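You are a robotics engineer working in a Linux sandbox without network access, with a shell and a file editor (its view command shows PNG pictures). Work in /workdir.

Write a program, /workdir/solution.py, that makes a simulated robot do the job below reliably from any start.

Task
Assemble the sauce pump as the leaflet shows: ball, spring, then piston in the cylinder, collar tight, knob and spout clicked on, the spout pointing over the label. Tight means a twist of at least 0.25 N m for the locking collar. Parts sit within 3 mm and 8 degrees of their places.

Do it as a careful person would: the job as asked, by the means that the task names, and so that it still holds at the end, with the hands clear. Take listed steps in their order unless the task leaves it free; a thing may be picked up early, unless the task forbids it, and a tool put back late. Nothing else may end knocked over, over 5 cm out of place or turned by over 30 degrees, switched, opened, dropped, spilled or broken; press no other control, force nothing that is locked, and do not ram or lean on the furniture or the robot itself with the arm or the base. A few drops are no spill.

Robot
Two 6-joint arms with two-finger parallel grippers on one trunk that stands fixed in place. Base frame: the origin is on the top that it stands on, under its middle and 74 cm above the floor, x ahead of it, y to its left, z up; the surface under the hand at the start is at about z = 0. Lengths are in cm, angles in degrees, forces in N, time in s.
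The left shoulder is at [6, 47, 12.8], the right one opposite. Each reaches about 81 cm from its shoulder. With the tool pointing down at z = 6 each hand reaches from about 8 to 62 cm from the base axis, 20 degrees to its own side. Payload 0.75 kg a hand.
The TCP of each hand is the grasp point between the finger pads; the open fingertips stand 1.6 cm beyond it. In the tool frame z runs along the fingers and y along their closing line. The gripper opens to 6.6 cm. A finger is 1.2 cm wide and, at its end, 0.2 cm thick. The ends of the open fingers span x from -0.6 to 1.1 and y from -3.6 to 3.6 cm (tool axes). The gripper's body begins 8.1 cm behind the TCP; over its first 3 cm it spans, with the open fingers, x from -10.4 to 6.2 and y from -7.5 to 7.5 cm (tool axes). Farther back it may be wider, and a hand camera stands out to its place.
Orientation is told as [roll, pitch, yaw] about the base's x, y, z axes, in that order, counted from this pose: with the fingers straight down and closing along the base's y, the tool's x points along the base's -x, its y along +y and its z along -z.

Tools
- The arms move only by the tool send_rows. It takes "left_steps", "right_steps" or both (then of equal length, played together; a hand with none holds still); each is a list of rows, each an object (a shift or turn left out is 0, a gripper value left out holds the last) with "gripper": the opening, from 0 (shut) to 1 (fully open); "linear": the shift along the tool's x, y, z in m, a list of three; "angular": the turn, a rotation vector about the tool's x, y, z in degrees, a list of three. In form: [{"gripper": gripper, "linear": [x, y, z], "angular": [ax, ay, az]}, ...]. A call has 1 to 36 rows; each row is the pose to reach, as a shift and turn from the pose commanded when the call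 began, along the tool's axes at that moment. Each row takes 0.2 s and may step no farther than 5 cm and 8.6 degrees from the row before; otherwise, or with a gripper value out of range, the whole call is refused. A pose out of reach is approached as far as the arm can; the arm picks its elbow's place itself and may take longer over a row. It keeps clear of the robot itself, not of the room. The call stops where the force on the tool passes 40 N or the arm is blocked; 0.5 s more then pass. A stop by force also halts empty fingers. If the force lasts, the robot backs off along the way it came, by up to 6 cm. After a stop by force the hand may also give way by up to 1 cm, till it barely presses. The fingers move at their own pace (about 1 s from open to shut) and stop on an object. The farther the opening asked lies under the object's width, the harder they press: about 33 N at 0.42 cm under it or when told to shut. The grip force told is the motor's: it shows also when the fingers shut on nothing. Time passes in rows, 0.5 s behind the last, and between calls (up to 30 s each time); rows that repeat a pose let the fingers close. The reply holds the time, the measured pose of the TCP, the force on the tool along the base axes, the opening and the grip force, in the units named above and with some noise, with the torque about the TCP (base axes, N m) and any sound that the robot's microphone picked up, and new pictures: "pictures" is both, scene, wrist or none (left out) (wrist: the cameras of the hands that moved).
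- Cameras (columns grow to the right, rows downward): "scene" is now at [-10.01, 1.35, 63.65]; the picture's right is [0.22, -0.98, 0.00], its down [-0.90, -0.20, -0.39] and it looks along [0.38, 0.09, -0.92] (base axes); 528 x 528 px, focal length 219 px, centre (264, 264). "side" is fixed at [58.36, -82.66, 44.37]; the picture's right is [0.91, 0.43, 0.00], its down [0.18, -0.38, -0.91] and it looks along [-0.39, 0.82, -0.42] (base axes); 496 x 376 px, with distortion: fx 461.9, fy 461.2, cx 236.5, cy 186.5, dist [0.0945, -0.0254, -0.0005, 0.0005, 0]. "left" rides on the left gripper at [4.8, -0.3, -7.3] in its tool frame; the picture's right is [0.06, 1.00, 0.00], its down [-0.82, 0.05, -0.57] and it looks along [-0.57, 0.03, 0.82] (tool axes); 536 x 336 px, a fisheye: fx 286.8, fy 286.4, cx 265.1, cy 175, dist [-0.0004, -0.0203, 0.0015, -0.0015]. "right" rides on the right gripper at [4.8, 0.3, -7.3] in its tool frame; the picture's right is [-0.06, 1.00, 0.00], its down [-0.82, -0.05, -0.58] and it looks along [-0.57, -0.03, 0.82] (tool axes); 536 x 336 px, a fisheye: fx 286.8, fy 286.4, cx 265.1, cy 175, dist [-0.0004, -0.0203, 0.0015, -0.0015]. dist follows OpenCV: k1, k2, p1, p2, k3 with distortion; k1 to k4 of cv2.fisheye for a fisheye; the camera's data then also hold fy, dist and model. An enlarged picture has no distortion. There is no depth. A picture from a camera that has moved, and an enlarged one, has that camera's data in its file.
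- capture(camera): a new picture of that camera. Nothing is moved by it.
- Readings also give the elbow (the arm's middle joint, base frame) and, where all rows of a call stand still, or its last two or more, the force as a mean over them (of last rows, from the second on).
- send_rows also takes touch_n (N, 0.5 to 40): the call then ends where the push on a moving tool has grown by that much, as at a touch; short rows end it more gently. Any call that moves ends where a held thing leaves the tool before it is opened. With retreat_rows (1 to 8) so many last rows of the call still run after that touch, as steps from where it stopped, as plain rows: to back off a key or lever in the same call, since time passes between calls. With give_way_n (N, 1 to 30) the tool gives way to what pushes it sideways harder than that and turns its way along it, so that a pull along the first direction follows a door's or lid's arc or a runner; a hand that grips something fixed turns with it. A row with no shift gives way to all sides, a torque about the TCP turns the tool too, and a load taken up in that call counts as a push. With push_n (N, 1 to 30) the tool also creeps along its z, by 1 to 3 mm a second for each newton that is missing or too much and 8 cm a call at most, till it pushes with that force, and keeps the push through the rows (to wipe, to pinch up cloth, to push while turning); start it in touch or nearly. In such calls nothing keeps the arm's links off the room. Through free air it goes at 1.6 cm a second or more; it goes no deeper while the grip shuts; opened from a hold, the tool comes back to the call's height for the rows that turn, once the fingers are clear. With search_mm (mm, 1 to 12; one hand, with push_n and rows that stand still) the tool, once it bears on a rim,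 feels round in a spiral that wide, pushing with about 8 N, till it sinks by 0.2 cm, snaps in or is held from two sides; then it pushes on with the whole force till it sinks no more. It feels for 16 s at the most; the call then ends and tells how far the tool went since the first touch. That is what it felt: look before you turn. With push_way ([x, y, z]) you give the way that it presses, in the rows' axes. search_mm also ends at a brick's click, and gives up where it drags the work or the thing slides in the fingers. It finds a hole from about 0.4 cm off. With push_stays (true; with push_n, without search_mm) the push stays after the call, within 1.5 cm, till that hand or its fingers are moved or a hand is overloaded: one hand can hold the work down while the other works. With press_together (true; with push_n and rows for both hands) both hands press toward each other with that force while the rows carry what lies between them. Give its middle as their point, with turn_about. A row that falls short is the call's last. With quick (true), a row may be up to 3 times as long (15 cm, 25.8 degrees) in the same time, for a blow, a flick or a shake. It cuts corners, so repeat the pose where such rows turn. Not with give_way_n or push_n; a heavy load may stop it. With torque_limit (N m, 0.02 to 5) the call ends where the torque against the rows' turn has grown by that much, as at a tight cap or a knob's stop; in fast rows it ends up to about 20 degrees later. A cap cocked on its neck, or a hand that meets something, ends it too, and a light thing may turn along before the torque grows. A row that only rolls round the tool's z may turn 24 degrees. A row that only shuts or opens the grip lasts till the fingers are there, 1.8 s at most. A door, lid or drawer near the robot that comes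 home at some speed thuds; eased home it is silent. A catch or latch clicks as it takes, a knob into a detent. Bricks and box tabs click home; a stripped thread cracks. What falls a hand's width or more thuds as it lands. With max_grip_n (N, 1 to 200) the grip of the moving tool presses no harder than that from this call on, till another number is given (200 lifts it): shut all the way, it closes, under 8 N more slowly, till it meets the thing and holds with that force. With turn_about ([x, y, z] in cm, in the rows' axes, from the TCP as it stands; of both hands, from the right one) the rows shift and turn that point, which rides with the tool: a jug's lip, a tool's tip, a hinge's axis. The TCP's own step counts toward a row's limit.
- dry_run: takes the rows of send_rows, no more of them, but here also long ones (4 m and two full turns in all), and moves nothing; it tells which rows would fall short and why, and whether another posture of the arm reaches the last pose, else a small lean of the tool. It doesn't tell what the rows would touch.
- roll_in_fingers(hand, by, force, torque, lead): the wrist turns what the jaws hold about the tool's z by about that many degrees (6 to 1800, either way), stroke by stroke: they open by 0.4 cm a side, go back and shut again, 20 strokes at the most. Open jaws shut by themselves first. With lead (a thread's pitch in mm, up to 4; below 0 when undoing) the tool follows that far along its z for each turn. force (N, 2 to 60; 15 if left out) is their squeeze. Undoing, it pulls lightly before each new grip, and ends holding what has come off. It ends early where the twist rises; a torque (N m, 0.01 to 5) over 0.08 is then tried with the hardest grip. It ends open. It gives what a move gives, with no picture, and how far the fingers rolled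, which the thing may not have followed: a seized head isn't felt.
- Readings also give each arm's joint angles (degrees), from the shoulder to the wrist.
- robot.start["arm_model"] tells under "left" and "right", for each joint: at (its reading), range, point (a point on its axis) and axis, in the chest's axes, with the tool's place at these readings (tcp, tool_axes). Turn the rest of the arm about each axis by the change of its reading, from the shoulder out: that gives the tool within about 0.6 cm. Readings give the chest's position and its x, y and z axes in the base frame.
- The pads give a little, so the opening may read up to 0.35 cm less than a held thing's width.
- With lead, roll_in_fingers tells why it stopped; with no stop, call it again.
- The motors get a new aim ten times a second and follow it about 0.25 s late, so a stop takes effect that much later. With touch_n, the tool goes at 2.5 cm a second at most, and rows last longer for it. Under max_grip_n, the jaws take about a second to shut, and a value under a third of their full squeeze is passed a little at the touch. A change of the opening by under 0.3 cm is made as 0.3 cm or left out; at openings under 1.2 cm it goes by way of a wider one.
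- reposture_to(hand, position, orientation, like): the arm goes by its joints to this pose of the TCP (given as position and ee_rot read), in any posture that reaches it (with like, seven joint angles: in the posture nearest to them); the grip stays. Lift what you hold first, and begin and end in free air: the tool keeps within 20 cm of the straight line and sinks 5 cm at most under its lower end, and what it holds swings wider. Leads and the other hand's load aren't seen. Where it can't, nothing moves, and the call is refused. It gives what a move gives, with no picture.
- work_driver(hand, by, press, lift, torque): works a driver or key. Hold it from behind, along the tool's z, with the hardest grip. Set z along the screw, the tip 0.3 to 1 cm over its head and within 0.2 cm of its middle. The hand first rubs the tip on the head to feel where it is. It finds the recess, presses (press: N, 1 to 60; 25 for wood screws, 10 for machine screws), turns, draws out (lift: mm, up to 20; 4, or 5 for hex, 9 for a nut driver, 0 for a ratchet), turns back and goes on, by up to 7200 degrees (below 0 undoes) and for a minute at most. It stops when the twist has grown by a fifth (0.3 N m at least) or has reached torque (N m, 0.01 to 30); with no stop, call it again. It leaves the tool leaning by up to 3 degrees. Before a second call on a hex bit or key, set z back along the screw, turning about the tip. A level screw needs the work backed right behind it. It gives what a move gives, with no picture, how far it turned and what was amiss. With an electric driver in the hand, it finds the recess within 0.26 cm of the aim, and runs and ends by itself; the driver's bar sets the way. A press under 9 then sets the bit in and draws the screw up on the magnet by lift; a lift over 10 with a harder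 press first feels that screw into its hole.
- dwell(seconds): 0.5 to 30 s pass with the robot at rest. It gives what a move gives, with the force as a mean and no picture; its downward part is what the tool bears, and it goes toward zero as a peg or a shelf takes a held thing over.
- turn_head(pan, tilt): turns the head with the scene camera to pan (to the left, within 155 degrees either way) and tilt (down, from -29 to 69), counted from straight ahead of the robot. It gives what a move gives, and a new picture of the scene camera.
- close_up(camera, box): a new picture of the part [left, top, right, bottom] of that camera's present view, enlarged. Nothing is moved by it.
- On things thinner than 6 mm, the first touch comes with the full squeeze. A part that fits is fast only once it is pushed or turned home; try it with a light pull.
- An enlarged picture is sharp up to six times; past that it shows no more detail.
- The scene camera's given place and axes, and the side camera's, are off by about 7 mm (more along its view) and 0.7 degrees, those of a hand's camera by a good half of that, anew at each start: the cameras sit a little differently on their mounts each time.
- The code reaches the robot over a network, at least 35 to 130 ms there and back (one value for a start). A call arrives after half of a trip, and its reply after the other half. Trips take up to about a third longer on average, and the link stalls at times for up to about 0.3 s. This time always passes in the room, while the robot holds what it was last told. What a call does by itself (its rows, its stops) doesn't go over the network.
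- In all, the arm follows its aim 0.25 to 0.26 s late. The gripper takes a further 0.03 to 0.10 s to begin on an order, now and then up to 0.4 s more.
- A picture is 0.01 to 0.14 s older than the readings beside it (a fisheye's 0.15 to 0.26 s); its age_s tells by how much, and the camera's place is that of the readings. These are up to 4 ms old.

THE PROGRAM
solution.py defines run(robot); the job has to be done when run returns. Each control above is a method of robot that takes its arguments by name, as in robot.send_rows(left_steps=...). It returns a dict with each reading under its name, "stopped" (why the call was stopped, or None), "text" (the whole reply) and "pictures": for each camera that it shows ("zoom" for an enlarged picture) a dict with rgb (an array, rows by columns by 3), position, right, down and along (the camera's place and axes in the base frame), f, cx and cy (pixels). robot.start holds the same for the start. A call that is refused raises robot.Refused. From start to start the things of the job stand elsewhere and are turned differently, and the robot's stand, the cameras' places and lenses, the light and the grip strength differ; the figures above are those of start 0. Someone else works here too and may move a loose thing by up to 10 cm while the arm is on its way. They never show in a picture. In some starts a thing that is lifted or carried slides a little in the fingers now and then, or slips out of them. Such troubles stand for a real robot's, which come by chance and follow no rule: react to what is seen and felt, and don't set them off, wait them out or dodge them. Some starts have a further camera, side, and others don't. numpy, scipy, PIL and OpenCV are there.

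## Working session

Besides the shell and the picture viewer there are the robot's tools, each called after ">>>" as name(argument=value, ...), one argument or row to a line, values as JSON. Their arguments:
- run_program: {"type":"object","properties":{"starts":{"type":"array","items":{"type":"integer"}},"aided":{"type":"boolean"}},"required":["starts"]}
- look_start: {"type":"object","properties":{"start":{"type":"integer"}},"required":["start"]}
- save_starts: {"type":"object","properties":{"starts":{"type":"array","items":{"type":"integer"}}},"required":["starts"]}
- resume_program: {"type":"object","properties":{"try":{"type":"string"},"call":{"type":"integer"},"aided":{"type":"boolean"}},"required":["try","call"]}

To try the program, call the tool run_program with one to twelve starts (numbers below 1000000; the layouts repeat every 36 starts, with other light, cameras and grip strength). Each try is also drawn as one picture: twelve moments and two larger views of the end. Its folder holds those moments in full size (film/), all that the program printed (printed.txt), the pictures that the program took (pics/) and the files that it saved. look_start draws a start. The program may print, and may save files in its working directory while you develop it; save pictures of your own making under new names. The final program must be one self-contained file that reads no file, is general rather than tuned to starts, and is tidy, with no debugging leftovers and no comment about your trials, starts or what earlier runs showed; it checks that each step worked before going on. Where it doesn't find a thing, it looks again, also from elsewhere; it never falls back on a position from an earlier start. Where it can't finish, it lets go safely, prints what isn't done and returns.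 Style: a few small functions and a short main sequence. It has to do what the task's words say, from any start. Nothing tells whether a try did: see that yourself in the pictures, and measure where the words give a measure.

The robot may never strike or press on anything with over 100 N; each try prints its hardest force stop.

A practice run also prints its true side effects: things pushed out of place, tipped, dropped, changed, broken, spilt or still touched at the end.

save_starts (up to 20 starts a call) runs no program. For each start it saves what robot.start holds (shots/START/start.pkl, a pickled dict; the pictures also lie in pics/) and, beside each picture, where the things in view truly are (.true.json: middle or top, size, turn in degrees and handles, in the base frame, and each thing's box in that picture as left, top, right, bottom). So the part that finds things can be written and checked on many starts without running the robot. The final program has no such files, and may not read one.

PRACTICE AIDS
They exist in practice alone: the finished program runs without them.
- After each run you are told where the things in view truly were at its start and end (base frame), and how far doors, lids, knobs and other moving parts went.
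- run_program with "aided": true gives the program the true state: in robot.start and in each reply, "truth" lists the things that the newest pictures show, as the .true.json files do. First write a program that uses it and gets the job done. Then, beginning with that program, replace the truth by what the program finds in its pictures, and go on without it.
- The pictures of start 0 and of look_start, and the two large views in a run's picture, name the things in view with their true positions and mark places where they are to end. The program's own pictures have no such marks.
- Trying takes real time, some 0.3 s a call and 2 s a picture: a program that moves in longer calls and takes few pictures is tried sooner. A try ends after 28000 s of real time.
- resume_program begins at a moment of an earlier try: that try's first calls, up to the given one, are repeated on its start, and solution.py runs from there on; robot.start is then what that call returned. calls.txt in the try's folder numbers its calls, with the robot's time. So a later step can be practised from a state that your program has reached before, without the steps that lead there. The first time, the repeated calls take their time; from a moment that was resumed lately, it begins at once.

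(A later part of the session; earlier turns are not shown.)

>>> run_program(
  starts=[23,24,25,26,27,28,30,31,32,33,34,35],
  aided=true,
)

```text
start 23: the program ran to its end; ended at 1025 s after 662 calls; force stops 0; side effects: none; picture: runs/045_start23/film.png
truly, at the start (base frame, cm): sauce pump stand middle [28.6, 9.3, 4.3], turned 88.0 degrees; sauce jar middle [2.5, 16.6, 4.3], turned 19.0 degrees; pump lid middle [33.3, 39.3, 1.6], turned -145.0 degrees; pump cylinder middle [34.0, -8.3, 5.4], turned -150.0 degrees; valve ball middle [23.5, -13.0, 2.8], turned -90.0 degrees; pump spring middle [12.0, -23.2, 2.4], turned 97.0 degrees; pump piston middle [29.2, -41.4, 3.9], turned -158.0 degrees; locking collar middle [25.0, 54.4, 1.4], turned -8.0 degrees; plunger knob middle [44.1, 55.4, 1.4], turned 145.0 degrees; pump spout middle [12.8, -6.1, 0.9], turned 116.0 degrees; leaflet middle [50.9, -17.5, 13.3], turned -97.0 degrees
truly, at the end (base frame, cm): sauce pump stand middle [28.6, 9.3, 4.3], turned 88.0 degrees; sauce jar middle [28.7, 9.4, 5.7], turned 87.0 degrees; pump lid middle [28.7, 9.4, 10.9], turned 85.0 degrees; pump cylinder middle [26.9, 9.5, 8.2], turned 172.0 degrees; valve ball middle [26.9, 9.5, 4.0], turned -61.0 degrees; pump spring middle [26.9, 9.5, 7.6], turned 4.0 degrees; pump piston middle [27.0, 9.5, 13.9], turned -9.0 degrees; locking collar middle [26.9, 9.5, 12.8], turned -70.0 degrees; plunger knob middle [27.0, 9.4, 18.1], turned 67.0 degrees; pump spout middle [35.2, 8.9, 13.5], turned 87.0 degrees
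Trouble: the right arm does not reach that far.
Trouble: the spring sits badly in the fingers.
The pump is assembled.

start 24: the program ran to its end; ended at 903 s after 588 calls; force stops 0; side effects: none; picture: runs/045_start24/film.png
truly, at the start (base frame, cm): sauce pump stand middle [19.6, -3.2, 4.3], turned 131.0 degrees; sauce jar middle [36.2, 16.2, 4.3], turned -102.0 degrees; pump lid middle [29.6, 33.5, 1.6], turned -63.0 degrees; pump cylinder middle [35.1, -6.0, 5.4], turned 159.0 degrees; valve ball middle [28.5, -23.0, 2.8], turned -90.0 degrees; pump spring middle [19.0, -17.9, 2.4], turned -116.0 degrees; pump piston middle [37.8, -35.2, 3.9], turned 108.0 degrees; locking collar middle [13.0, 18.5, 1.4], turned -75.0 degrees; plunger knob middle [32.4, 46.1, 1.4], turned -174.0 degrees; pump spout middle [37.1, -24.1, 0.9], turned 101.0 degrees; leaflet middle [56.5, -28.0, 13.3], turned -96.0 degrees
truly, at the end (base frame, cm): sauce pump stand middle [19.6, -3.2, 4.3], turned 130.0 degrees; sauce jar middle [19.5, -3.2, 5.7], turned 129.0 degrees; pump lid middle [19.5, -3.2, 10.9], turned 128.0 degrees; pump cylinder middle [18.1, -4.3, 8.2], turned -148.0 degrees; valve ball middle [18.1, -4.3, 4.0], turned -4.0 degrees; pump spring middle [18.1, -4.2, 7.6], turned -71.0 degrees; pump piston middle [18.1, -4.3, 13.9], turned -106.0 degrees; locking collar middle [18.0, -4.3, 12.8], turned -87.0 degrees; plunger knob middle [18.1, -4.3, 18.1], turned 136.0 degrees; pump spout middle [24.6, 0.9, 13.5], turned 129.0 degrees; tined rotor middle [31.0, 90.5, 6.1], turned -90.0 degrees; leaflet middle [56.5, -28.0, 13.3], turned -96.0 degrees
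The pump is assembled.

start 25: the program ran to its end; ended at 810 s after 572 calls; force stops 0; side effects: none; picture: runs/045_start25/film.png
truly, at the start (base frame, cm): sauce pump stand middle [22.5, 8.2, 4.3], turned -125.0 degrees; sauce jar middle [41.6, 13.2, 4.3], turned -98.0 degrees; pump lid middle [44.0, 32.2, 1.6], turned -60.0 degrees; pump cylinder middle [22.5, -33.7, 5.4], turned 166.0 degrees; valve ball middle [28.5, -18.0, 2.8], turned -90.0 degrees; pump spring middle [46.0, -3.7, 2.4], turned 164.0 degrees; pump piston middle [36.9, -16.9, 3.9], turned 58.0 degrees; locking collar middle [27.2, 46.8, 1.4], turned 167.0 degrees; plunger knob middle [24.4, 38.9, 1.4], turned 63.0 degrees; pump spout middle [37.3, -28.8, 0.9], turned -90.0 degrees; leaflet middle [60.8, -19.1, 13.3], turned -89.0 degrees
truly, at the end (base frame, cm): sauce pump stand middle [22.4, 8.2, 4.3], turned -125.0 degrees; sauce jar middle [22.3, 8.4, 5.7], turned -126.0 degrees; pump lid middle [22.3, 8.4, 10.9], turned -127.0 degrees; pump cylinder middle [23.7, 7.4, 8.2], turned 136.0 degrees; valve ball middle [23.7, 7.4, 4.0], turned -93.0 degrees; pump spring middle [23.7, 7.4, 7.6], turned -156.0 degrees; pump piston middle [23.7, 7.3, 13.9], turned 152.0 degrees; locking collar middle [23.7, 7.3, 12.8], turned -34.0 degrees; plunger knob middle [23.8, 7.3, 18.1], turned -3.0 degrees; pump spout middle [17.1, 12.3, 13.5], turned -127.0 degrees; tined rotor middle [31.0, 95.5, 6.1], turned -90.0 degrees
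The pump is assembled.

start 26: the program ran to its end; ended at 1389 s after 908 calls; force stops 0; side effects: none; picture: runs/045_start26/film.png
truly, at the start (base frame, cm): sauce pump stand middle [27.1, 12.3, 4.3], turned -92.0 degrees; sauce jar middle [38.9, -5.2, 4.3], turned -180.0 degrees; pump lid middle [10.5, 29.4, 1.6], turned -96.0 degrees; pump cylinder middle [8.8, -23.8, 5.4], turned -134.0 degrees; valve ball middle [28.5, -18.0, 2.8], turned -90.0 degrees; pump spring middle [39.5, 10.5, 2.4], turned -41.0 degrees; pump piston middle [34.1, -34.5, 3.9], turned 157.0 degrees; locking collar middle [31.8, 39.1, 1.4], turned -85.0 degrees; plunger knob middle [21.6, 44.7, 1.4], turned 166.0 degrees; pump spout middle [10.7, -30.6, 0.9], turned 45.0 degrees; leaflet middle [59.1, -19.6, 13.3], turned -83.0 degrees
truly, at the end (base frame, cm): sauce pump stand middle [27.1, 12.3, 4.3], turned -92.0 degrees; sauce jar middle [27.1, 12.4, 5.7], turned -94.0 degrees; pump lid middle [27.1, 12.4, 10.9], turned -95.0 degrees; pump cylinder middle [28.9, 12.3, 8.2], turned 147.0 degrees; valve ball middle [28.9, 12.3, 4.0], turned -98.0 degrees; pump spring middle [29.0, 12.3, 7.6], turned 44.0 degrees; pump piston middle [29.0, 12.2, 13.9], turned 142.0 degrees; locking collar middle [28.9, 12.2, 12.8], turned -174.0 degrees; plunger knob middle [28.9, 12.2, 18.1], turned 179.0 degrees; pump spout middle [47.4, 19.8, 0.9], turned 88.0 degrees
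Trouble: the right arm was stopped: stopped in row 9 (right hand): the held thing left the tool; the commanded pose is now the measured one.
Trouble: the spout or the lid is not to be seen.
Trouble: the spout does not sit right.
Trouble: the spout or the lid is not to be seen.
Trouble: the spout or the lid is not to be seen.
Trouble: the spout or the lid is not to be seen.
Not done: fitting the spout.

start 27: the program ran to its end; ended at 1335 s after 803 calls; force stops 1, the hardest at 40 N; side effects: none; picture: runs/045_start27/film.png
truly, at the start (base frame, cm): sauce pump stand middle [19.0, 25.8, 4.3], turned -94.0 degrees; sauce jar middle [36.4, 20.0, 4.3], turned 10.0 degrees; pump lid middle [47.3, 48.6, 1.6], turned -118.0 degrees; pump cylinder middle [25.4, 1.0, 5.4], turned -111.0 degrees; valve ball middle [28.5, -18.0, 2.8], turned -90.0 degrees; pump spring middle [39.3, -2.3, 2.4], turned 50.0 degrees; pump piston middle [29.1, -44.6, 3.9], turned -114.0 degrees; locking collar middle [28.6, 43.9, 1.4], turned -82.0 degrees; plunger knob middle [15.7, 9.3, 1.4], turned -44.0 degrees; pump spout middle [18.3, -14.9, 0.9], turned 35.0 degrees; leaflet middle [56.8, -17.4, 13.3], turned -83.0 degrees
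truly, at the end (base frame, cm): sauce pump stand middle [21.7, 19.1, 4.3], turned -95.0 degrees; sauce jar middle [21.6, 19.1, 5.7], turned 84.0 degrees; pump lid middle [21.7, 19.0, 10.9], turned -97.0 degrees; pump cylinder middle [23.5, 18.8, 8.2], turned -74.0 degrees; valve ball middle [23.5, 18.8, 4.0], turned -51.0 degrees; pump spring middle [23.5, 18.8, 7.6], turned 49.0 degrees; pump piston middle [23.5, 18.8, 13.9], turned -115.0 degrees; locking collar middle [23.5, 18.8, 12.8], turned 85.0 degrees; plunger knob middle [23.5, 18.8, 18.1], turned 42.0 degrees; pump spout middle [17.1, 20.3, 10.8], turned -117.0 degrees; tined rotor middle [31.0, 95.5, 6.1], turned -90.0 degrees
Trouble: the spout does not sit right.
Trouble: the spout is not where it was.
Trouble: the spout is not to be found.
Trouble: no hand gets at the spout.
Trouble: no hand gets at the spout.
Trouble: no hand gets at the spout.
Not done: fitting the spout.

start 28: the program ran to its end; ended at 979 s after 608 calls; force stops 0; side effects: none; picture: runs/045_start28/film.png
truly, at the start (base frame, cm): sauce pump stand middle [34.8, 10.5, 4.3], turned 118.0 degrees; sauce jar middle [23.9, 55.1, 4.3], turned 112.0 degrees; pump lid middle [23.3, 34.6, 1.6], turned -98.0 degrees; pump cylinder middle [36.8, -30.9, 5.4], turned 119.0 degrees; valve ball middle [28.5, -18.0, 2.8], turned -90.0 degrees; pump spring middle [35.8, -8.3, 2.4], turned -118.0 degrees; pump piston middle [10.7, -14.6, 3.9], turned -141.0 degrees; locking collar middle [36.6, 34.0, 1.4], turned 138.0 degrees; plunger knob middle [48.7, 43.1, 1.4], turned -124.0 degrees; pump spout middle [29.7, -42.8, 0.9], turned 167.0 degrees; leaflet middle [55.7, -22.4, 13.3], turned -75.0 degrees
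truly, at the end (base frame, cm): sauce pump stand middle [34.8, 10.6, 4.3], turned 118.0 degrees; sauce jar middle [34.8, 10.7, 5.7], turned 116.0 degrees; pump lid middle [34.8, 10.7, 10.9], turned 115.0 degrees; pump cylinder middle [33.2, 10.0, 8.2], turned 116.0 degrees; valve ball middle [33.2, 10.0, 4.0], turned -119.0 degrees; pump spring middle [33.1, 9.9, 7.6], turned -107.0 degrees; pump piston middle [33.2, 10.0, 13.9], turned 150.0 degrees; locking collar middle [33.1, 9.9, 12.8], turned -65.0 degrees; plunger knob middle [33.2, 10.0, 18.1], turned 175.0 degrees; pump spout middle [40.6, 13.5, 13.5], turned 116.0 degrees; tined rotor middle [31.0, 95.5, 6.1], turned -90.0 degrees
The pump is assembled.

start 30: the program ran to its end; ended at 892 s after 589 calls; force stops 0; side effects: none; picture: runs/045_start30/film.png
truly, at the start (base frame, cm): sauce pump stand middle [24.5, -2.0, 4.3], turned -137.0 degrees; sauce jar middle [34.0, 21.8, 4.3], turned -21.0 degrees; pump lid middle [51.2, 22.2, 1.6], turned -175.0 degrees; pump cylinder middle [45.6, 5.7, 5.4], turned -69.0 degrees; valve ball middle [28.5, -28.0, 2.8], turned -90.0 degrees; pump spring middle [34.6, -50.4, 2.4], turned 176.0 degrees; pump piston middle [34.0, -15.7, 3.9], turned 164.0 degrees; locking collar middle [11.6, 20.0, 1.4], turned 72.0 degrees; plunger knob middle [20.2, 43.3, 1.4], turned -40.0 degrees; pump spout middle [33.6, -37.5, 0.9], turned 20.0 degrees; leaflet middle [55.4, -31.3, 13.3], turned -95.0 degrees
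truly, at the end (base frame, cm): sauce pump stand middle [24.5, -2.0, 4.3], turned -137.0 degrees; sauce jar middle [24.5, -2.0, 5.7], turned 41.0 degrees; pump lid middle [24.4, -1.9, 10.9], turned -140.0 degrees; pump cylinder middle [25.6, -3.3, 8.2], turned -105.0 degrees; valve ball middle [25.6, -3.3, 4.0], turned -61.0 degrees; pump spring middle [25.7, -3.3, 7.6], turned -102.0 degrees; pump piston middle [25.7, -3.3, 13.9], turned -169.0 degrees; locking collar middle [25.6, -3.2, 12.8], turned 70.0 degrees; plunger knob middle [25.7, -3.3, 18.1], turned 31.0 degrees; pump spout middle [20.2, 3.1, 13.5], turned -138.0 degrees; tined rotor middle [31.0, 85.5, 6.1], turned -90.0 degrees; leaflet middle [55.4, -31.3, 13.3], turned -95.0 degrees
The pump is assembled.

start 31: the program ran to its end; ended at 1041 s after 669 calls; force stops 0; side effects: none; picture: runs/045_start31/film.png
truly, at the start (base frame, cm): sauce pump stand middle [16.6, -6.6, 4.3], turned 108.0 degrees; sauce jar middle [24.6, 13.0, 4.3], turned 127.0 degrees; pump lid middle [19.7, 33.3, 1.6], turned -159.0 degrees; pump cylinder middle [26.5, -53.4, 5.4], turned 1.0 degrees; valve ball middle [28.5, -28.0, 2.8], turned -90.0 degrees; pump spring middle [37.9, -25.0, 2.4], turned 12.0 degrees; pump piston middle [21.3, -21.4, 3.9], turned -93.0 degrees; locking collar middle [55.2, 16.0, 1.4], turned -24.0 degrees; plunger knob middle [46.9, 37.2, 1.4], turned -114.0 degrees; pump spout middle [36.8, -40.2, 0.9], turned -56.0 degrees; leaflet middle [55.7, -20.0, 13.3], turned -83.0 degrees
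truly, at the end (base frame, cm): sauce pump stand middle [21.9, -6.2, 4.3], turned 103.0 degrees; sauce jar middle [21.9, -6.2, 5.7], turned 101.0 degrees; pump lid middle [21.9, -6.3, 10.9], turned 100.0 degrees; pump cylinder middle [20.2, -6.6, 8.2], turned 84.0 degrees; valve ball middle [20.2, -6.6, 4.0], turned -93.0 degrees; pump spring middle [20.2, -6.6, 7.6], turned 126.0 degrees; pump piston middle [20.1, -6.6, 13.9], turned -41.0 degrees; locking collar middle [20.1, -6.6, 12.8], turned -112.0 degrees; plunger knob middle [20.1, -6.6, 18.1], turned 107.0 degrees; pump spout middle [28.3, -5.0, 13.5], turned 102.0 degrees
Trouble: the stand is not where it was.
The pump is assembled.

start 32: the program ran to its end; ended at 923 s after 597 calls; force stops 1, the hardest at 40 N; side effects: none; picture: runs/045_start32/film.png
truly, at the start (base frame, cm): sauce pump stand middle [22.5, -7.0, 4.3], turned 17.0 degrees; sauce jar middle [39.6, 11.1, 4.3], turned 84.0 degrees; pump lid middle [22.6, 11.9, 1.6], turned -152.0 degrees; pump cylinder middle [38.2, -46.3, 5.4], turned -31.0 degrees; valve ball middle [28.5, -28.0, 2.8], turned -90.0 degrees; pump spring middle [33.4, 0.4, 2.4], turned -150.0 degrees; pump piston middle [12.0, -9.8, 3.9], turned -18.0 degrees; locking collar middle [30.6, 33.2, 1.4], turned -81.0 degrees; plunger knob middle [37.9, 45.8, 1.4], turned 36.0 degrees; pump spout middle [35.6, -29.2, 0.9], turned -150.0 degrees; leaflet middle [58.0, -22.3, 13.3], turned -93.0 degrees
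truly, at the end (base frame, cm): sauce pump stand middle [22.5, -7.0, 4.3], turned 17.0 degrees; sauce jar middle [22.4, -7.0, 5.7], turned 17.0 degrees; pump lid middle [22.3, -6.9, 10.9], turned 17.0 degrees; pump cylinder middle [21.7, -5.2, 8.2], turned 79.0 degrees; pump spring middle [21.7, -5.2, 7.6], turned -151.0 degrees; locking collar middle [21.7, -5.2, 12.8], turned 135.0 degrees; plunger knob middle [21.9, -5.1, 18.1], turned -131.0 degrees; pump spout middle [24.2, -13.3, 13.5], turned 17.0 degrees; tined rotor middle [31.0, 85.5, 6.1], turned -90.0 degrees
The pump is assembled.

start 33: the program ran to its end; ended at 1079 s after 728 calls; force stops 0; side effects: none; picture: runs/045_start33/film.png
truly, at the start (base frame, cm): sauce pump stand middle [36.1, -12.1, 4.3], turned 66.0 degrees; sauce jar middle [42.0, 15.8, 4.3], turned 13.0 degrees; pump lid middle [14.4, 4.9, 1.6], turned -18.0 degrees; pump cylinder middle [20.9, -35.5, 5.4], turned -74.0 degrees; valve ball middle [28.5, -28.0, 2.8], turned -90.0 degrees; pump spring middle [18.7, -6.4, 2.4], turned 44.0 degrees; pump piston middle [24.9, -42.5, 3.9], turned -45.0 degrees; locking collar middle [20.6, 40.5, 1.4], turned -23.0 degrees; plunger knob middle [56.6, 19.4, 1.4], turned -146.0 degrees; pump spout middle [35.6, -32.7, 0.9], turned -148.0 degrees; leaflet middle [58.3, -26.5, 13.3], turned -84.0 degrees
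truly, at the end (base frame, cm): sauce pump stand middle [36.1, -12.1, 4.3], turned 66.0 degrees; sauce jar middle [36.1, -12.2, 5.7], turned 66.0 degrees; pump lid middle [36.0, -12.3, 10.9], turned 66.0 degrees; pump cylinder middle [34.4, -11.6, 8.2], turned -69.0 degrees; valve ball middle [34.4, -11.6, 4.0], turned -68.0 degrees; pump spring middle [34.4, -11.6, 7.6], turned -51.0 degrees; pump piston middle [34.3, -11.5, 13.9], turned 123.0 degrees; locking collar middle [34.4, -11.6, 12.8], turned -102.0 degrees; plunger knob middle [34.3, -11.5, 18.1], turned 131.0 degrees; pump spout middle [41.7, -15.4, 13.5], turned 57.0 degrees
Trouble: the piston is not where it was.
Trouble: the spout does not sit right.
The pump is assembled.

start 34: the program ran to its end; ended at 1179 s after 739 calls; force stops 0; side effects: none; picture: runs/045_start34/film.png
truly, at the start (base frame, cm): sauce pump stand middle [23.0, 2.2, 4.3], turned -86.0 degrees; sauce jar middle [42.8, 6.0, 4.3], turned 78.0 degrees; pump lid middle [29.4, 33.9, 1.6], turned 103.0 degrees; pump cylinder middle [12.8, -30.8, 5.4], turned 60.0 degrees; valve ball middle [28.5, -23.0, 2.8], turned -90.0 degrees; pump spring middle [24.2, -27.9, 2.4], turned -55.0 degrees; pump piston middle [36.6, -31.4, 3.9], turned -125.0 degrees; locking collar middle [36.5, 19.1, 1.4], turned 28.0 degrees; plunger knob middle [42.7, 33.3, 1.4], turned -105.0 degrees; pump spout middle [38.3, -22.1, 0.9], turned 93.0 degrees; leaflet middle [61.1, -24.0, 13.3], turned -89.0 degrees
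truly, at the end (base frame, cm): sauce pump stand middle [23.0, 2.2, 4.3], turned -86.0 degrees; sauce jar middle [23.0, 2.1, 5.7], turned 92.0 degrees; pump lid middle [23.1, 2.2, 10.9], turned -88.0 degrees; pump cylinder middle [24.9, 2.2, 8.2], turned -9.0 degrees; valve ball middle [24.9, 2.2, 4.0], turned -28.0 degrees; pump spring middle [25.0, 2.2, 7.6], turned 37.0 degrees; pump piston middle [24.8, 2.2, 13.9], turned -30.0 degrees; locking collar middle [24.9, 2.2, 12.8], turned -10.0 degrees; plunger knob middle [24.7, 2.2, 18.1], turned 154.0 degrees; pump spout middle [18.2, 2.6, 10.7], turned -88.0 degrees; tined rotor middle [31.0, 90.5, 6.1], turned -90.0 degrees
Trouble: the spout does not sit right.
Trouble: no hand gets at the spout.
Trouble: no hand gets at the spout.
Trouble: no hand gets at the spout.
Trouble: no hand gets at the spout.
Trouble: no hand gets at the spout.
Not done: fitting the spout.

start 35: the program ran to its end; ended at 1019 s after 655 calls; force stops 0; side effects: none; picture: runs/045_start35/film.png
truly, at the start (base frame, cm): sauce pump stand middle [42.2, 8.6, 4.3], turned 87.0 degrees; sauce jar middle [20.6, 10.3, 4.3], turned 72.0 degrees; pump lid middle [23.2, 39.1, 1.6], turned -109.0 degrees; pump cylinder middle [34.9, -38.4, 5.4], turned 164.0 degrees; valve ball middle [28.5, -28.0, 2.8], turned -90.0 degrees; pump spring middle [12.4, -16.0, 2.4], turned 158.0 degrees; pump piston middle [9.5, -22.7, 3.9], turned 94.0 degrees; locking collar middle [54.5, 30.0, 1.4], turned -85.0 degrees; plunger knob middle [27.0, 25.6, 1.4], turned -64.0 degrees; pump spout middle [32.2, -45.7, 0.9], turned 136.0 degrees; leaflet middle [53.6, -36.7, 13.3], turned -87.0 degrees
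truly, at the end (base frame, cm): sauce pump stand middle [39.9, 11.9, 4.3], turned 86.0 degrees; sauce jar middle [40.0, 11.9, 5.7], turned 84.0 degrees; pump lid middle [40.0, 11.9, 10.9], turned 83.0 degrees; pump cylinder middle [38.3, 12.2, 8.2], turned 112.0 degrees; valve ball middle [38.3, 12.2, 4.0], turned -47.0 degrees; pump spring middle [38.3, 12.2, 7.6], turned 45.0 degrees; pump piston middle [38.2, 12.1, 13.9], turned -21.0 degrees; locking collar middle [38.2, 12.1, 12.8], turned -135.0 degrees; plunger knob middle [38.2, 12.1, 18.1], turned -112.0 degrees; pump spout middle [46.5, 11.2, 13.5], turned 85.0 degrees; leaflet middle [53.6, -36.7, 13.3], turned -87.0 degrees
Trouble: the jar is not where it was.
The pump is assembled.
```

```bash
cd /workdir && cat src/60_steps.py
```

```text
# ---------------------------------------------------------------- handling things

BORNE = 11


def held(bench, arm):
    """The held part, as a group to look at.  It may have turned between the pads, and slid down."""
    lever = np.eye(6)
    lever[:3, 3:] = np.radians(np.cross(np.eye(3), arm.load.p - apply(arm.hand.T, (0.2, 0, 1))).T)
    play = spread([0.2, 0.08, 0.2], [1.5, 4, 3], arm.hand.T[:3, :3]) + spread(0.3 * UP, 0)
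    arm.load.spread = (0.15 if arm.load.name == "ball" else 1 + bench.failures) * lever @ play @ lever.T
    return [arm.load]


def attach(body, parent):
    T, body.parent = body.T, parent
    body.T = T


def over_seat(bench, part, within):
    return part.name in SEATS and np.hypot(*(part.p - seats(bench, part.name)[0][:3, 3])[:2]) < within


def leave_in_seat(bench, part):
    """Takes it that the part has come to rest in its seat."""
    host, place, *_ = SEATS[part.name]
    attach(part, bench[host])
    part.local, part.spread = frame(place + RESTS_AT.get(part.name, 0) * UP, turn(z=yaw_of(part.local))), None


def close_on(bench, arm, part, grip, force):
    """Brings the fingers round the part, steering by the hand's camera, and shuts them."""
    G, width, arm.opening = grip
    arm.grip(arm.opening)
    bench.travel(arm, part.T @ G @ back(6))
    group = lineage(part) + [body for body in bench.around(part) if body.name == "rack" and body.gap(part.middle[None])[0] < 4]
    if part.parent is None:
        part.spread = part.spread + spread([0.6, 0.6, 0], 0)
    for distance in (2.8, 1.6):
        if not look(bench, arm, group, margin=distance - 0.7):
            if part.parent is None and part.name != "stand":
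                del bench.things[part.name]
            raise Trouble(f"the {part.name} is not where it was")
        arm.move(part.T @ G @ back(distance), 0.15, 2)
    for distance in (0.8, 0.3, 0, 0):
        if arm.borne < BORNE or distance == 0.8:
            arm.move(part.T @ G @ back(distance), 0.08, 1)
    arm.held_width = arm.grip(0, force)
    if abs(arm.held_width - width + 0.1) > min(0.4, 0.55 * width):
        raise Trouble(f"the fingers missed the {part.name}")


def take(bench, arm, part, grip):
    if arm is None:
        raise Trouble(f"no hand gets at the {part.name}")
    bench.tried.append(part.T @ grip[0])
    close_on(bench, arm, part, grip, FORCES.get(part.name, 200))
    attach(part, arm.hand)
    part.local[1, 3] -= apply(part.local, grip[0][:3, 3])[1]
    arm.load, arm.ready, arm.snapped = part, False, False


def let_go(arm):
    """Opens the fingers and draws them back."""
    was = arm.width
    if arm.grip(max(arm.opening, was)) < min(arm.opening - 0.3, was + 0.8):
        arm.grip(was)
        arm.move(raised(arm.hand.T, 1.5), tries=1)
        arm.grip(arm.opening)
    if arm.load and arm.load.parent is arm.hand:
        attach(arm.load, None)
        arm.load.spread = ON_TABLE
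    arm.load = None
    arm.move(next((T for d in (5, 3, 1.5) if np.isfinite(arm.strain(T := arm.hand.T @ back(d)))), arm.hand.T), tries=1)


def lift(bench, arm):
    """Lifts the hand, and what it holds, clear of everything."""
    poses = np.array([raised(arm.hand.T, dz) for dz in range(3, 16)])
    poses = poses[np.isfinite(arm.strain(poses))]
    if len(poses):
        arm.move(poses[np.argmax(arm.room(poses, bench.around(), loaded=True) > 1.2)], tries=1)


def lower(arm, T, guided=0.0):
    """Lowers the hand to T, or till something bears it, and returns how far it stays above.

    Within the height `guided` above T the hand is not steered sideways any more.
    """
    lost, left = 0.0, arm.hand.p[2] - T[2, 3]
    while left > 0.12 and lost < 1.25:
        step = np.clip(left, 0.2, 0.35)
        arm.follow(arm.line(raised(T, left - step) if left > guided else raised(arm.hand.T, -step)))
        was, left = left, arm.hand.p[2] - T[2, 3]
        lost = max(0.85 * lost + step - (was - left), 0) if arm.borne < BORNE else np.inf
    return left


def set_down(bench, arm, T):
    """Puts the held part on the table, in the pose T."""
    part = arm.load
    bench.travel(arm, raised(T @ inv(part.local), 3))
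    look(bench, arm, held(bench, arm))
    arm.move(raised(T @ inv(part.local), 1.2), 0.3)
    lower(arm, raised(T @ inv(part.local), -1.2))
    arm.press(1, 3)
    let_go(arm)
    part.T = frame(part.p * [1, 1, 0] + T[2, 3] * UP, T[:3, :3])


def hand_over(bench, giver, G):
    """Passes the held part to the other hand, which takes it by the grip G."""
    part, taker = giver.load, bench.partner(giver)
    bench.travel(giver, plan_meeting(bench, giver, G))
    if not look(bench, giver, held(bench, giver)):
        raise Trouble(f"the {part.name} is not to be seen in the fingers")
    giver.hand.spread = giver.doubt() + spread(0.3, 0.5)
    take(bench, taker, part, (G, *GRIPS[part.name][0][1:]))
    let_go(giver)
    bench.park(giver)
    return taker


def pick(bench, part, choice):
    """Picks the part up as chosen; sets it down again or passes it on if that is its route.  Returns the arm that then has it."""
    _, arm, grip, route, sequel = choice
    take(bench, arm, part, grip)
    lift(bench, arm)
    if route == "table":
        return set_down(bench, arm, sequel)
    return hand_over(bench, arm, sequel) if route == "hand" else arm


def fetch(bench, name):
    """Gets the part into a hand that can bring it to its seat, and returns that arm."""
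    arm = next((arm for arm in bench.arms if arm.load), None)
    for _ in range(4):
        if arm is None:
            part = examine(bench, name)
            arm = pick(bench, part, plan(bench, part))
    if arm is None:
        raise Trouble(f"no grip suits the {name}")
    arm.ready = True
    return arm


def recover(bench):
    """After a failed step: frees the hands, but for a part that is ready for its seat, and looks over the table anew."""
    for arm in sorted(bench.arms, key=lambda arm: bool(arm.load)):
        part = arm.load
        if part and part.name in SEATS and part.parent is arm.hand:
            lost = arm.grip(0, FORCES.get(part.name, 200)) < 0.5 * arm.held_width
            if arm.snapped or lost and arm.ready and over_seat(bench, part, 2):
                leave_in_seat(bench, part)
            elif lost:
                attach(bench.things.pop(part.name), None)
        if not (part and part.name in SEATS and part.parent is arm.hand):
            let_go(arm)
        lift(bench, arm)
    survey(bench)
    for arm in bench.arms:
        if arm.load and not arm.ready:
            poses, dues = free_places(bench, arm.load, [])
            cost, goal = placings(bench, arm, arm.load, (inv(arm.load.local)[None], arm.width, arm.opening), poses, 2, dues)
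            if np.isfinite(cost[0]):
                set_down(bench, arm, poses[goal[0]])


# ---------------------------------------------------------------- the steps of the job

# part: how far it may lie off its seat sideways, upward and by tilt, and how much play it has there sideways, by tilt and by turn
FITS = {
    "jar": ((0.6, 0.8, 2.5), (0.05, 0.1, 0.5)), "lid": ((0.55, 0.55, 2.2), (0.15, 0.1, 1.5)), "cylinder": ((0.4, 0.4, 5), (0.06, 0.3, 0.1)),
    "piston": ((0.4, 0.6, 8), (0.05, 1.5, 0.1)), "collar": ((0.5, 0.45, 6), (0.1, 0.5, 0.1)), "knob": ((0.5, 0.45, 8), (0.05, 1, 0.1)),
    "spout": ((0.4, 0.45, 8), (0.05, 1, 2)),
}


def lean_in(bench, arm, rim):
    """Dips one corner of the held jar under the pose `rim`, slides it into the stand's corner and levels the jar."""
    paths, tip = [], arm.load.local[:3, 3]
    for way in itertools.product((1, -1), (1, -1), (0,)):
        corner = frame(np.multiply(way, [*CORE, 0]) + way)
        tipped = corner @ frame(R=turn(*np.cross(UP, 12 * unit(np.divide(way, [*CORE, 1]))))) @ inv(corner)
        steps = ((-0.5, 1, tipped), (-0.5, -0.9, tipped), (0.25, -0.9, tipped), (0.35, -0.9, np.eye(4)), (0, -1.5, np.eye(4)))
        paths.append(np.array([rim @ frame(np.multiply(shift, way) + height * UP) @ lean @ inv(arm.load.local) for shift, height, lean in steps]))
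    above, dipped, *onward = min(paths, key=lambda path: np.max(arm.strain(path) + crowding(arm.room(path, bench.around()), -0.3)))
    arm.move(above, 0.12, 3, tip)
    lower(arm, dipped)
    for T in onward:
        arm.move(T, 0.12, 1, tip)


def rub_in(arm, T):
    """Lowers the held lid toward T and circles with it on the jar's rim, so that it drops in."""
    pressed = raised(T, max(lower(arm, T) - 0.7, 0))
    arm.follow(arm.aim(np.array([frame(0.35 * turn(z=a)[:, 0]) @ pressed for a in range(0, 361, 30)] + [pressed])))


def sink(arm, T, guided):
    """Lowers the held part to T.  Where it catches on a rim, it feels round for its hole."""
    name = arm.load.name
    for searches in range(0 if name in ("jar", "lid", "ball") else 3, -1, -1):
        if arm.snapped or lower(arm, T, guided) < (1.3 if name in LARGE else 0.4):
            return
        if searches:
            arm.press(3, 3, search_mm=4)
    raise Trouble(f"the {name} does not go in")


def insert(bench, arm):
    """Brings the held part into its seat, as far as the height at which it is let go."""
    part = arm.load
    host, _, entry, low, _ = SEATS[part.name]
    guide = bench["piston" if part.name == "collar" else host]
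    cost, (k,) = placings(bench, arm, part, (inv(part.local)[None], arm.width, arm.width), raised(seats(bench, part.name), low), entry - low)
    if not np.isfinite(cost[0]):
        arm.ready = False
        raise Trouble(f"the {part.name} sits badly in the fingers")

    def goal(height):
        seat = seats(bench, part.name)[k]
        if part.name == "collar":
            seat[:2, 3] = apply(guide.T, 7.8 * UP)[:2]
        return raised(seat, height) @ inv(part.local)

    ring = apply(goal(entry) @ part.local, (hull := part.hull())[hull[:, 2] < hull[:, 2].min() + 1])
    bench.travel(arm, lookout(bench, arm, goal(entry + 2.5), lineage(guide)[:2], ring))
    if not look(bench, arm, lineage(guide), held(bench, arm), with_head=True):
        arm.ready = bench.failures % 3 < 2
        raise Trouble(f"the {part.name} or the {guide.name} is not to be seen")
    arm.move(raised(goal(entry + 2.5), max(arm.hand.p[2] - goal(entry + 2.5)[2, 3], 0) / 2), 0.3)
    arm.move(goal(entry + 2.0), 0.2)
    lower(arm, goal(entry + 1.0))
    look(bench, arm, held(bench, arm) + lineage(guide), with_head=True)
    while arm.room(goal(low)[None], bench.around())[0] < 0 and low < entry - 0.3:
        low += 0.1
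    if part.name == "jar":
        lean_in(bench, arm, goal(entry) @ part.local)
    else:
        arm.move(goal(entry + 0.6), 0.08, 3, part.local[:3, 3])
    if part.name == "lid":
        rub_in(arm, goal(low))
    sink(arm, goal(low), entry - low - 0.5)


def set_straight(bench, part):
    """Takes hold of a part that stands askew or loose in its seat, and sets it right without drawing it out.  Returns the arm."""
    _, arm, grip, *_ = best_grip(bench, part, to_seat(bench, part))
    take(bench, arm, part, grip)
    seat, local = min(seats(bench, part.name), key=lambda T: np.linalg.norm(offset(T, part.T)[3:])), part.local
    height = max(part.p[2] - seat[2, 3], 0)
    leave_in_seat(bench, part)
    arm.move(raised(seat, height) @ inv(local), 0.1, 3, local[:3, 3])
    sink(arm, raised(seat, SEATS[part.name][3]) @ inv(local), 2)
    part.T = seat
    return arm


def click(arm):
    """Pushes the held part home, harder and harder till it is heard to snap."""
    for force in (4, 10, 16, 20, 24, 28):
        if not arm.snapped:
            arm.press(force)
    arm.press(1)


def inspect(bench, part, height):
    """Whether the part sits in its seat at that height; None if it is not to be seen there."""
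    (sideways, upward, tilt), (play, wobble, twist) = FITS[part.name]
    place, verdict = np.add(SEATS[part.name][1], height * UP), None
    for sides, doubt in ((slanted(35, 45), 1), (slanted(15, 55, azimuths=range(15, 360, 60)), 6)):
        part.spread = doubt * spread([0.2, 0.2, 0.4], [3, 3, 3 if part.name in ROUND else 5])
        arm = approach(bench, bench.arms, part.middle, sides, 24)
        if arm and look(bench, arm, lineage(part), margin=1.5):
            miss, slant, yaw, verdict = part.local[:3, 3] - place, angle(part.local[:3, 2], UP), yaw_of(part.local), False
            askew = part.name == "spout" and abs(offset(seats(bench, "spout")[0], part.T)[5]) > 4.5
            if np.hypot(*miss[:2]) < sideways and abs(miss[2]) < upward and slant < tilt and not askew:
                part.local, part.spread = frame(place + miss * [0.7, 0.7, 0], turn(z=yaw)), spread([play, play, 0.02], [wobble, wobble, twist])
                return True
    part.spread = spread(0.3, 3)
    return verdict


def look_into(bench, part):
    """Whether the ball or spring is in the cylinder; None if not.  The bore's bottom is black, but for the ball in the middle and the spring round it."""
    cylinder = bench["cylinder"]
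    rings = [MODELS["cylinder"][0].ring(r, z, 36)[0] for r, z in ((0.3, 1.9) if part.name == "ball" else (0.95, 2.4), (1.11, 8.5))]
    arm = approach(bench, bench.arms, apply(cylinder.T, 10.8 * UP), UP[None], 14)
    for _ in range(4 * bool(arm)):
        view = look(bench, arm, lineage(cylinder), margin=0.3)
        if view and np.hypot(*apply(inv(cylinder.T), view.eye)[:2]) < 0.6:
            bottom, wall = (np.median(view.colours(view.project(apply(cylinder.T, P))).mean(1)) for P in rings)
            if bottom > 0.7 * wall:
                return True
        arm.move(frame((apply(cylinder.T, 24.8 * UP) - arm.wide().eye) * [1, 1, 0]) @ arm.hand.T, 0.1, 2)
    return None


def is_home(bench, part):
    """Whether the part is in its place; None if it is not to be seen there."""
    verdict = inspect(bench, part, RESTS_AT.get(part.name, 0)) if part.name in FITS else look_into(bench, part)
    bench.fitted += [part.name] * bool(verdict)
    return verdict


def put_in(bench, name):
    """Takes one part to its seat, and checks that it is there.  A part that was left there before is looked at first."""
    part = bench.things.get(name)
    if part in bench.pump():
        verdict = is_home(bench, part)
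        if verdict:
            return
        if verdict is None:
            del bench.things[name]
    if name in CLICKED and part in bench.pump() and over_seat(bench, part, 0.8) and angle(part.T[:3, 2], UP) < 15:
        arm = set_straight(bench, part)
    else:
        arm = fetch(bench, name)
        insert(bench, arm)
    leave_in_seat(bench, arm.load)
    if name in CLICKED:
        click(arm)
    let_go(arm)
    if not is_home(bench, bench[name]):
        raise Trouble(f"the {name} does not sit right")


def stroke_room(bench, arm, collar):
    """The cost of turning the collar with this arm, the hand's pose where a stroke begins, and how far it may go."""
    T, angles = frame(apply(collar.T, 2.0 * UP), TOOL_DOWN), np.arange(-100, 101, 10)
    poses = T @ about(2, angles - arm.aim(T)[5])
    free = np.isfinite(arm.strain(poses @ back(6))) & (arm.room(poses, bench.around(collar), 6.2) > 0.5)
    first, count = max(((k, np.argmin(np.r_[free[k:], False])) for k in range(len(angles))), key=lambda run: run[1])
    return arm.strain(poses[12]) + 300 / max(10 * count - 30, 1e-3), poses[first], min(10 * count - 10, 175)


def twist(arm):
    """Turns on in small steps till the collar resists enough, and returns the greatest twist that it bore."""
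    twists = [0.0]
    while len(twists) < 20 and twists[-1] < 0.5 and arm.width > arm.held_width - 0.3:
        twists.append(arm.roll(1.9, 2)[arm.name + "_ft_torque"][2])
    return max(twists)


def tighten(bench):
    """Runs the collar down with a light grip, which slips before anything comes to harm, and then draws it tight."""
    collar = bench["collar"]
    (cost, T, stroke), arm = min([(stroke_room(bench, arm, collar), arm) for arm in bench.arms], key=lambda pair: pair[0][0])
    if cost > 100:
        raise Trouble("there is no room to turn the collar")
    close_on(bench, arm, collar, (inv(collar.T) @ T, 5.0, 6.6), 15)
    home, seated, tight = arm.q, False, False
    for _ in range(int(2600 / stroke)):
        tight = seated and twist(arm) > 0.42
        if tight:
            break
        seated = not seated and bool(arm.roll(stroke, 10, torque_limit=0.3)["stopped"])
        arm.grip(6.6)
        arm.roll(home[5] - arm.q[5], 20)
        arm.move(arm.true(home), 0.1, 2)
        arm.held_width = arm.grip(0, 200 if seated else 15)
    let_go(arm)
    collar.local = frame(SEATS["collar"][1])
    if not tight or not inspect(bench, collar, 0):
        raise Trouble("the collar is not tight")


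def drag_grips(stand, shift):
    """Pinches of the stand's wall on the line through its middle: the one for pulling and the one for pushing it."""
    way = stand.T[:3, :3].T @ shift
    way = way[:2] / np.max(np.abs(way[:2]) / np.add(CORE, 1.9))
    point = np.where(np.abs(way) > np.add(CORE, 1.89), way, np.clip(way, 0.4 - np.array(CORE), np.array(CORE) - 0.4))
    return [wall_grips(*sign * point, 7.5, 0.8) for sign in (1, -1)]


def bring_near(bench):
    """Slides the stand to where the arms reach it well, unless it stands there already."""
    for _ in range(5):
        stand, (shift, blockers) = bench["stand"], plan_shift(bench)
        lane = Body("lane", [Block(np.vstack([stand.corners(), stand.corners() + shift]))], np.eye(4))
        if blockers:
            pick(bench, blockers[0], best_grip(bench, blockers[0], to_table(bench, blockers[0], avoid=[lane])))
            continue
        if not shift.any():
            return
        goal = (frame(shift) @ stand.T)[None]
        _, arm, grip, *_ = best_grip(bench, stand, [(arm, way, due + placings(bench, arm, stand, way, goal, 2)[0], "slide", way[0])
                                                    for arm in bench.arms for way, due in zip(drag_grips(stand, shift), (0, 4))])
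        if arm is None:
            return
        take(bench, arm, stand, grip)
        arm.move(frame(shift) @ arm.hand.T, 1, 2)
        let_go(arm)
        stand.T, stand.spread = frame(stand.p * [1, 1, 0], turn(z=yaw_of(stand.T))), spread([1, 1, 0.04], [0.2, 0.2, 6])
        found = approach(bench, [arm], stand.middle, slanted(0, 20), 28) and look(bench, arm, [stand], margin=4)
        stand.spread = ON_TABLE
        if not found:
            raise Trouble("the stand is not where it was slid to")


def get_ready(bench):
    survey(bench)
    examine(bench, "stand")
    for arm in bench.arms:
        look_at_fingers(arm)
        get_bearings(bench, arm)
    find_label(bench)


def persist(bench, step, *args):
    """Does one step, and tries again where it goes wrong.  Returns whether it is done."""
    bench.tried = []
    for bench.failures in range(6):
        try:
            if bench.failures:
                recover(bench)
            step(bench, *args)
            return True
        except (Trouble, ValueError, LookupError) as trouble:
            print(f"Trouble: {trouble}.")
    return False


def give_up(bench):
    """Puts down what the hands hold, and takes them out of the way."""
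    for arm in bench.arms:
        arm.ready = False
    persist(bench, recover)


def run(robot):
    bench = Bench(robot)
    steps = [("finding the things", get_ready), ("bringing the stand within reach", bring_near)]
    for name in SEATS:
        steps += [(f"fitting the {name}", put_in, name)] + [("tightening the collar", tighten)] * (name == "collar")
    while steps and persist(bench, *steps[0][1:]):
        steps.pop(0)
    if steps:
        give_up(bench)
    persist(bench, Bench.rest)
    print("Not done: " + ", ".join(step[0] for step in steps) + "." if steps else "The pump is assembled.")
```

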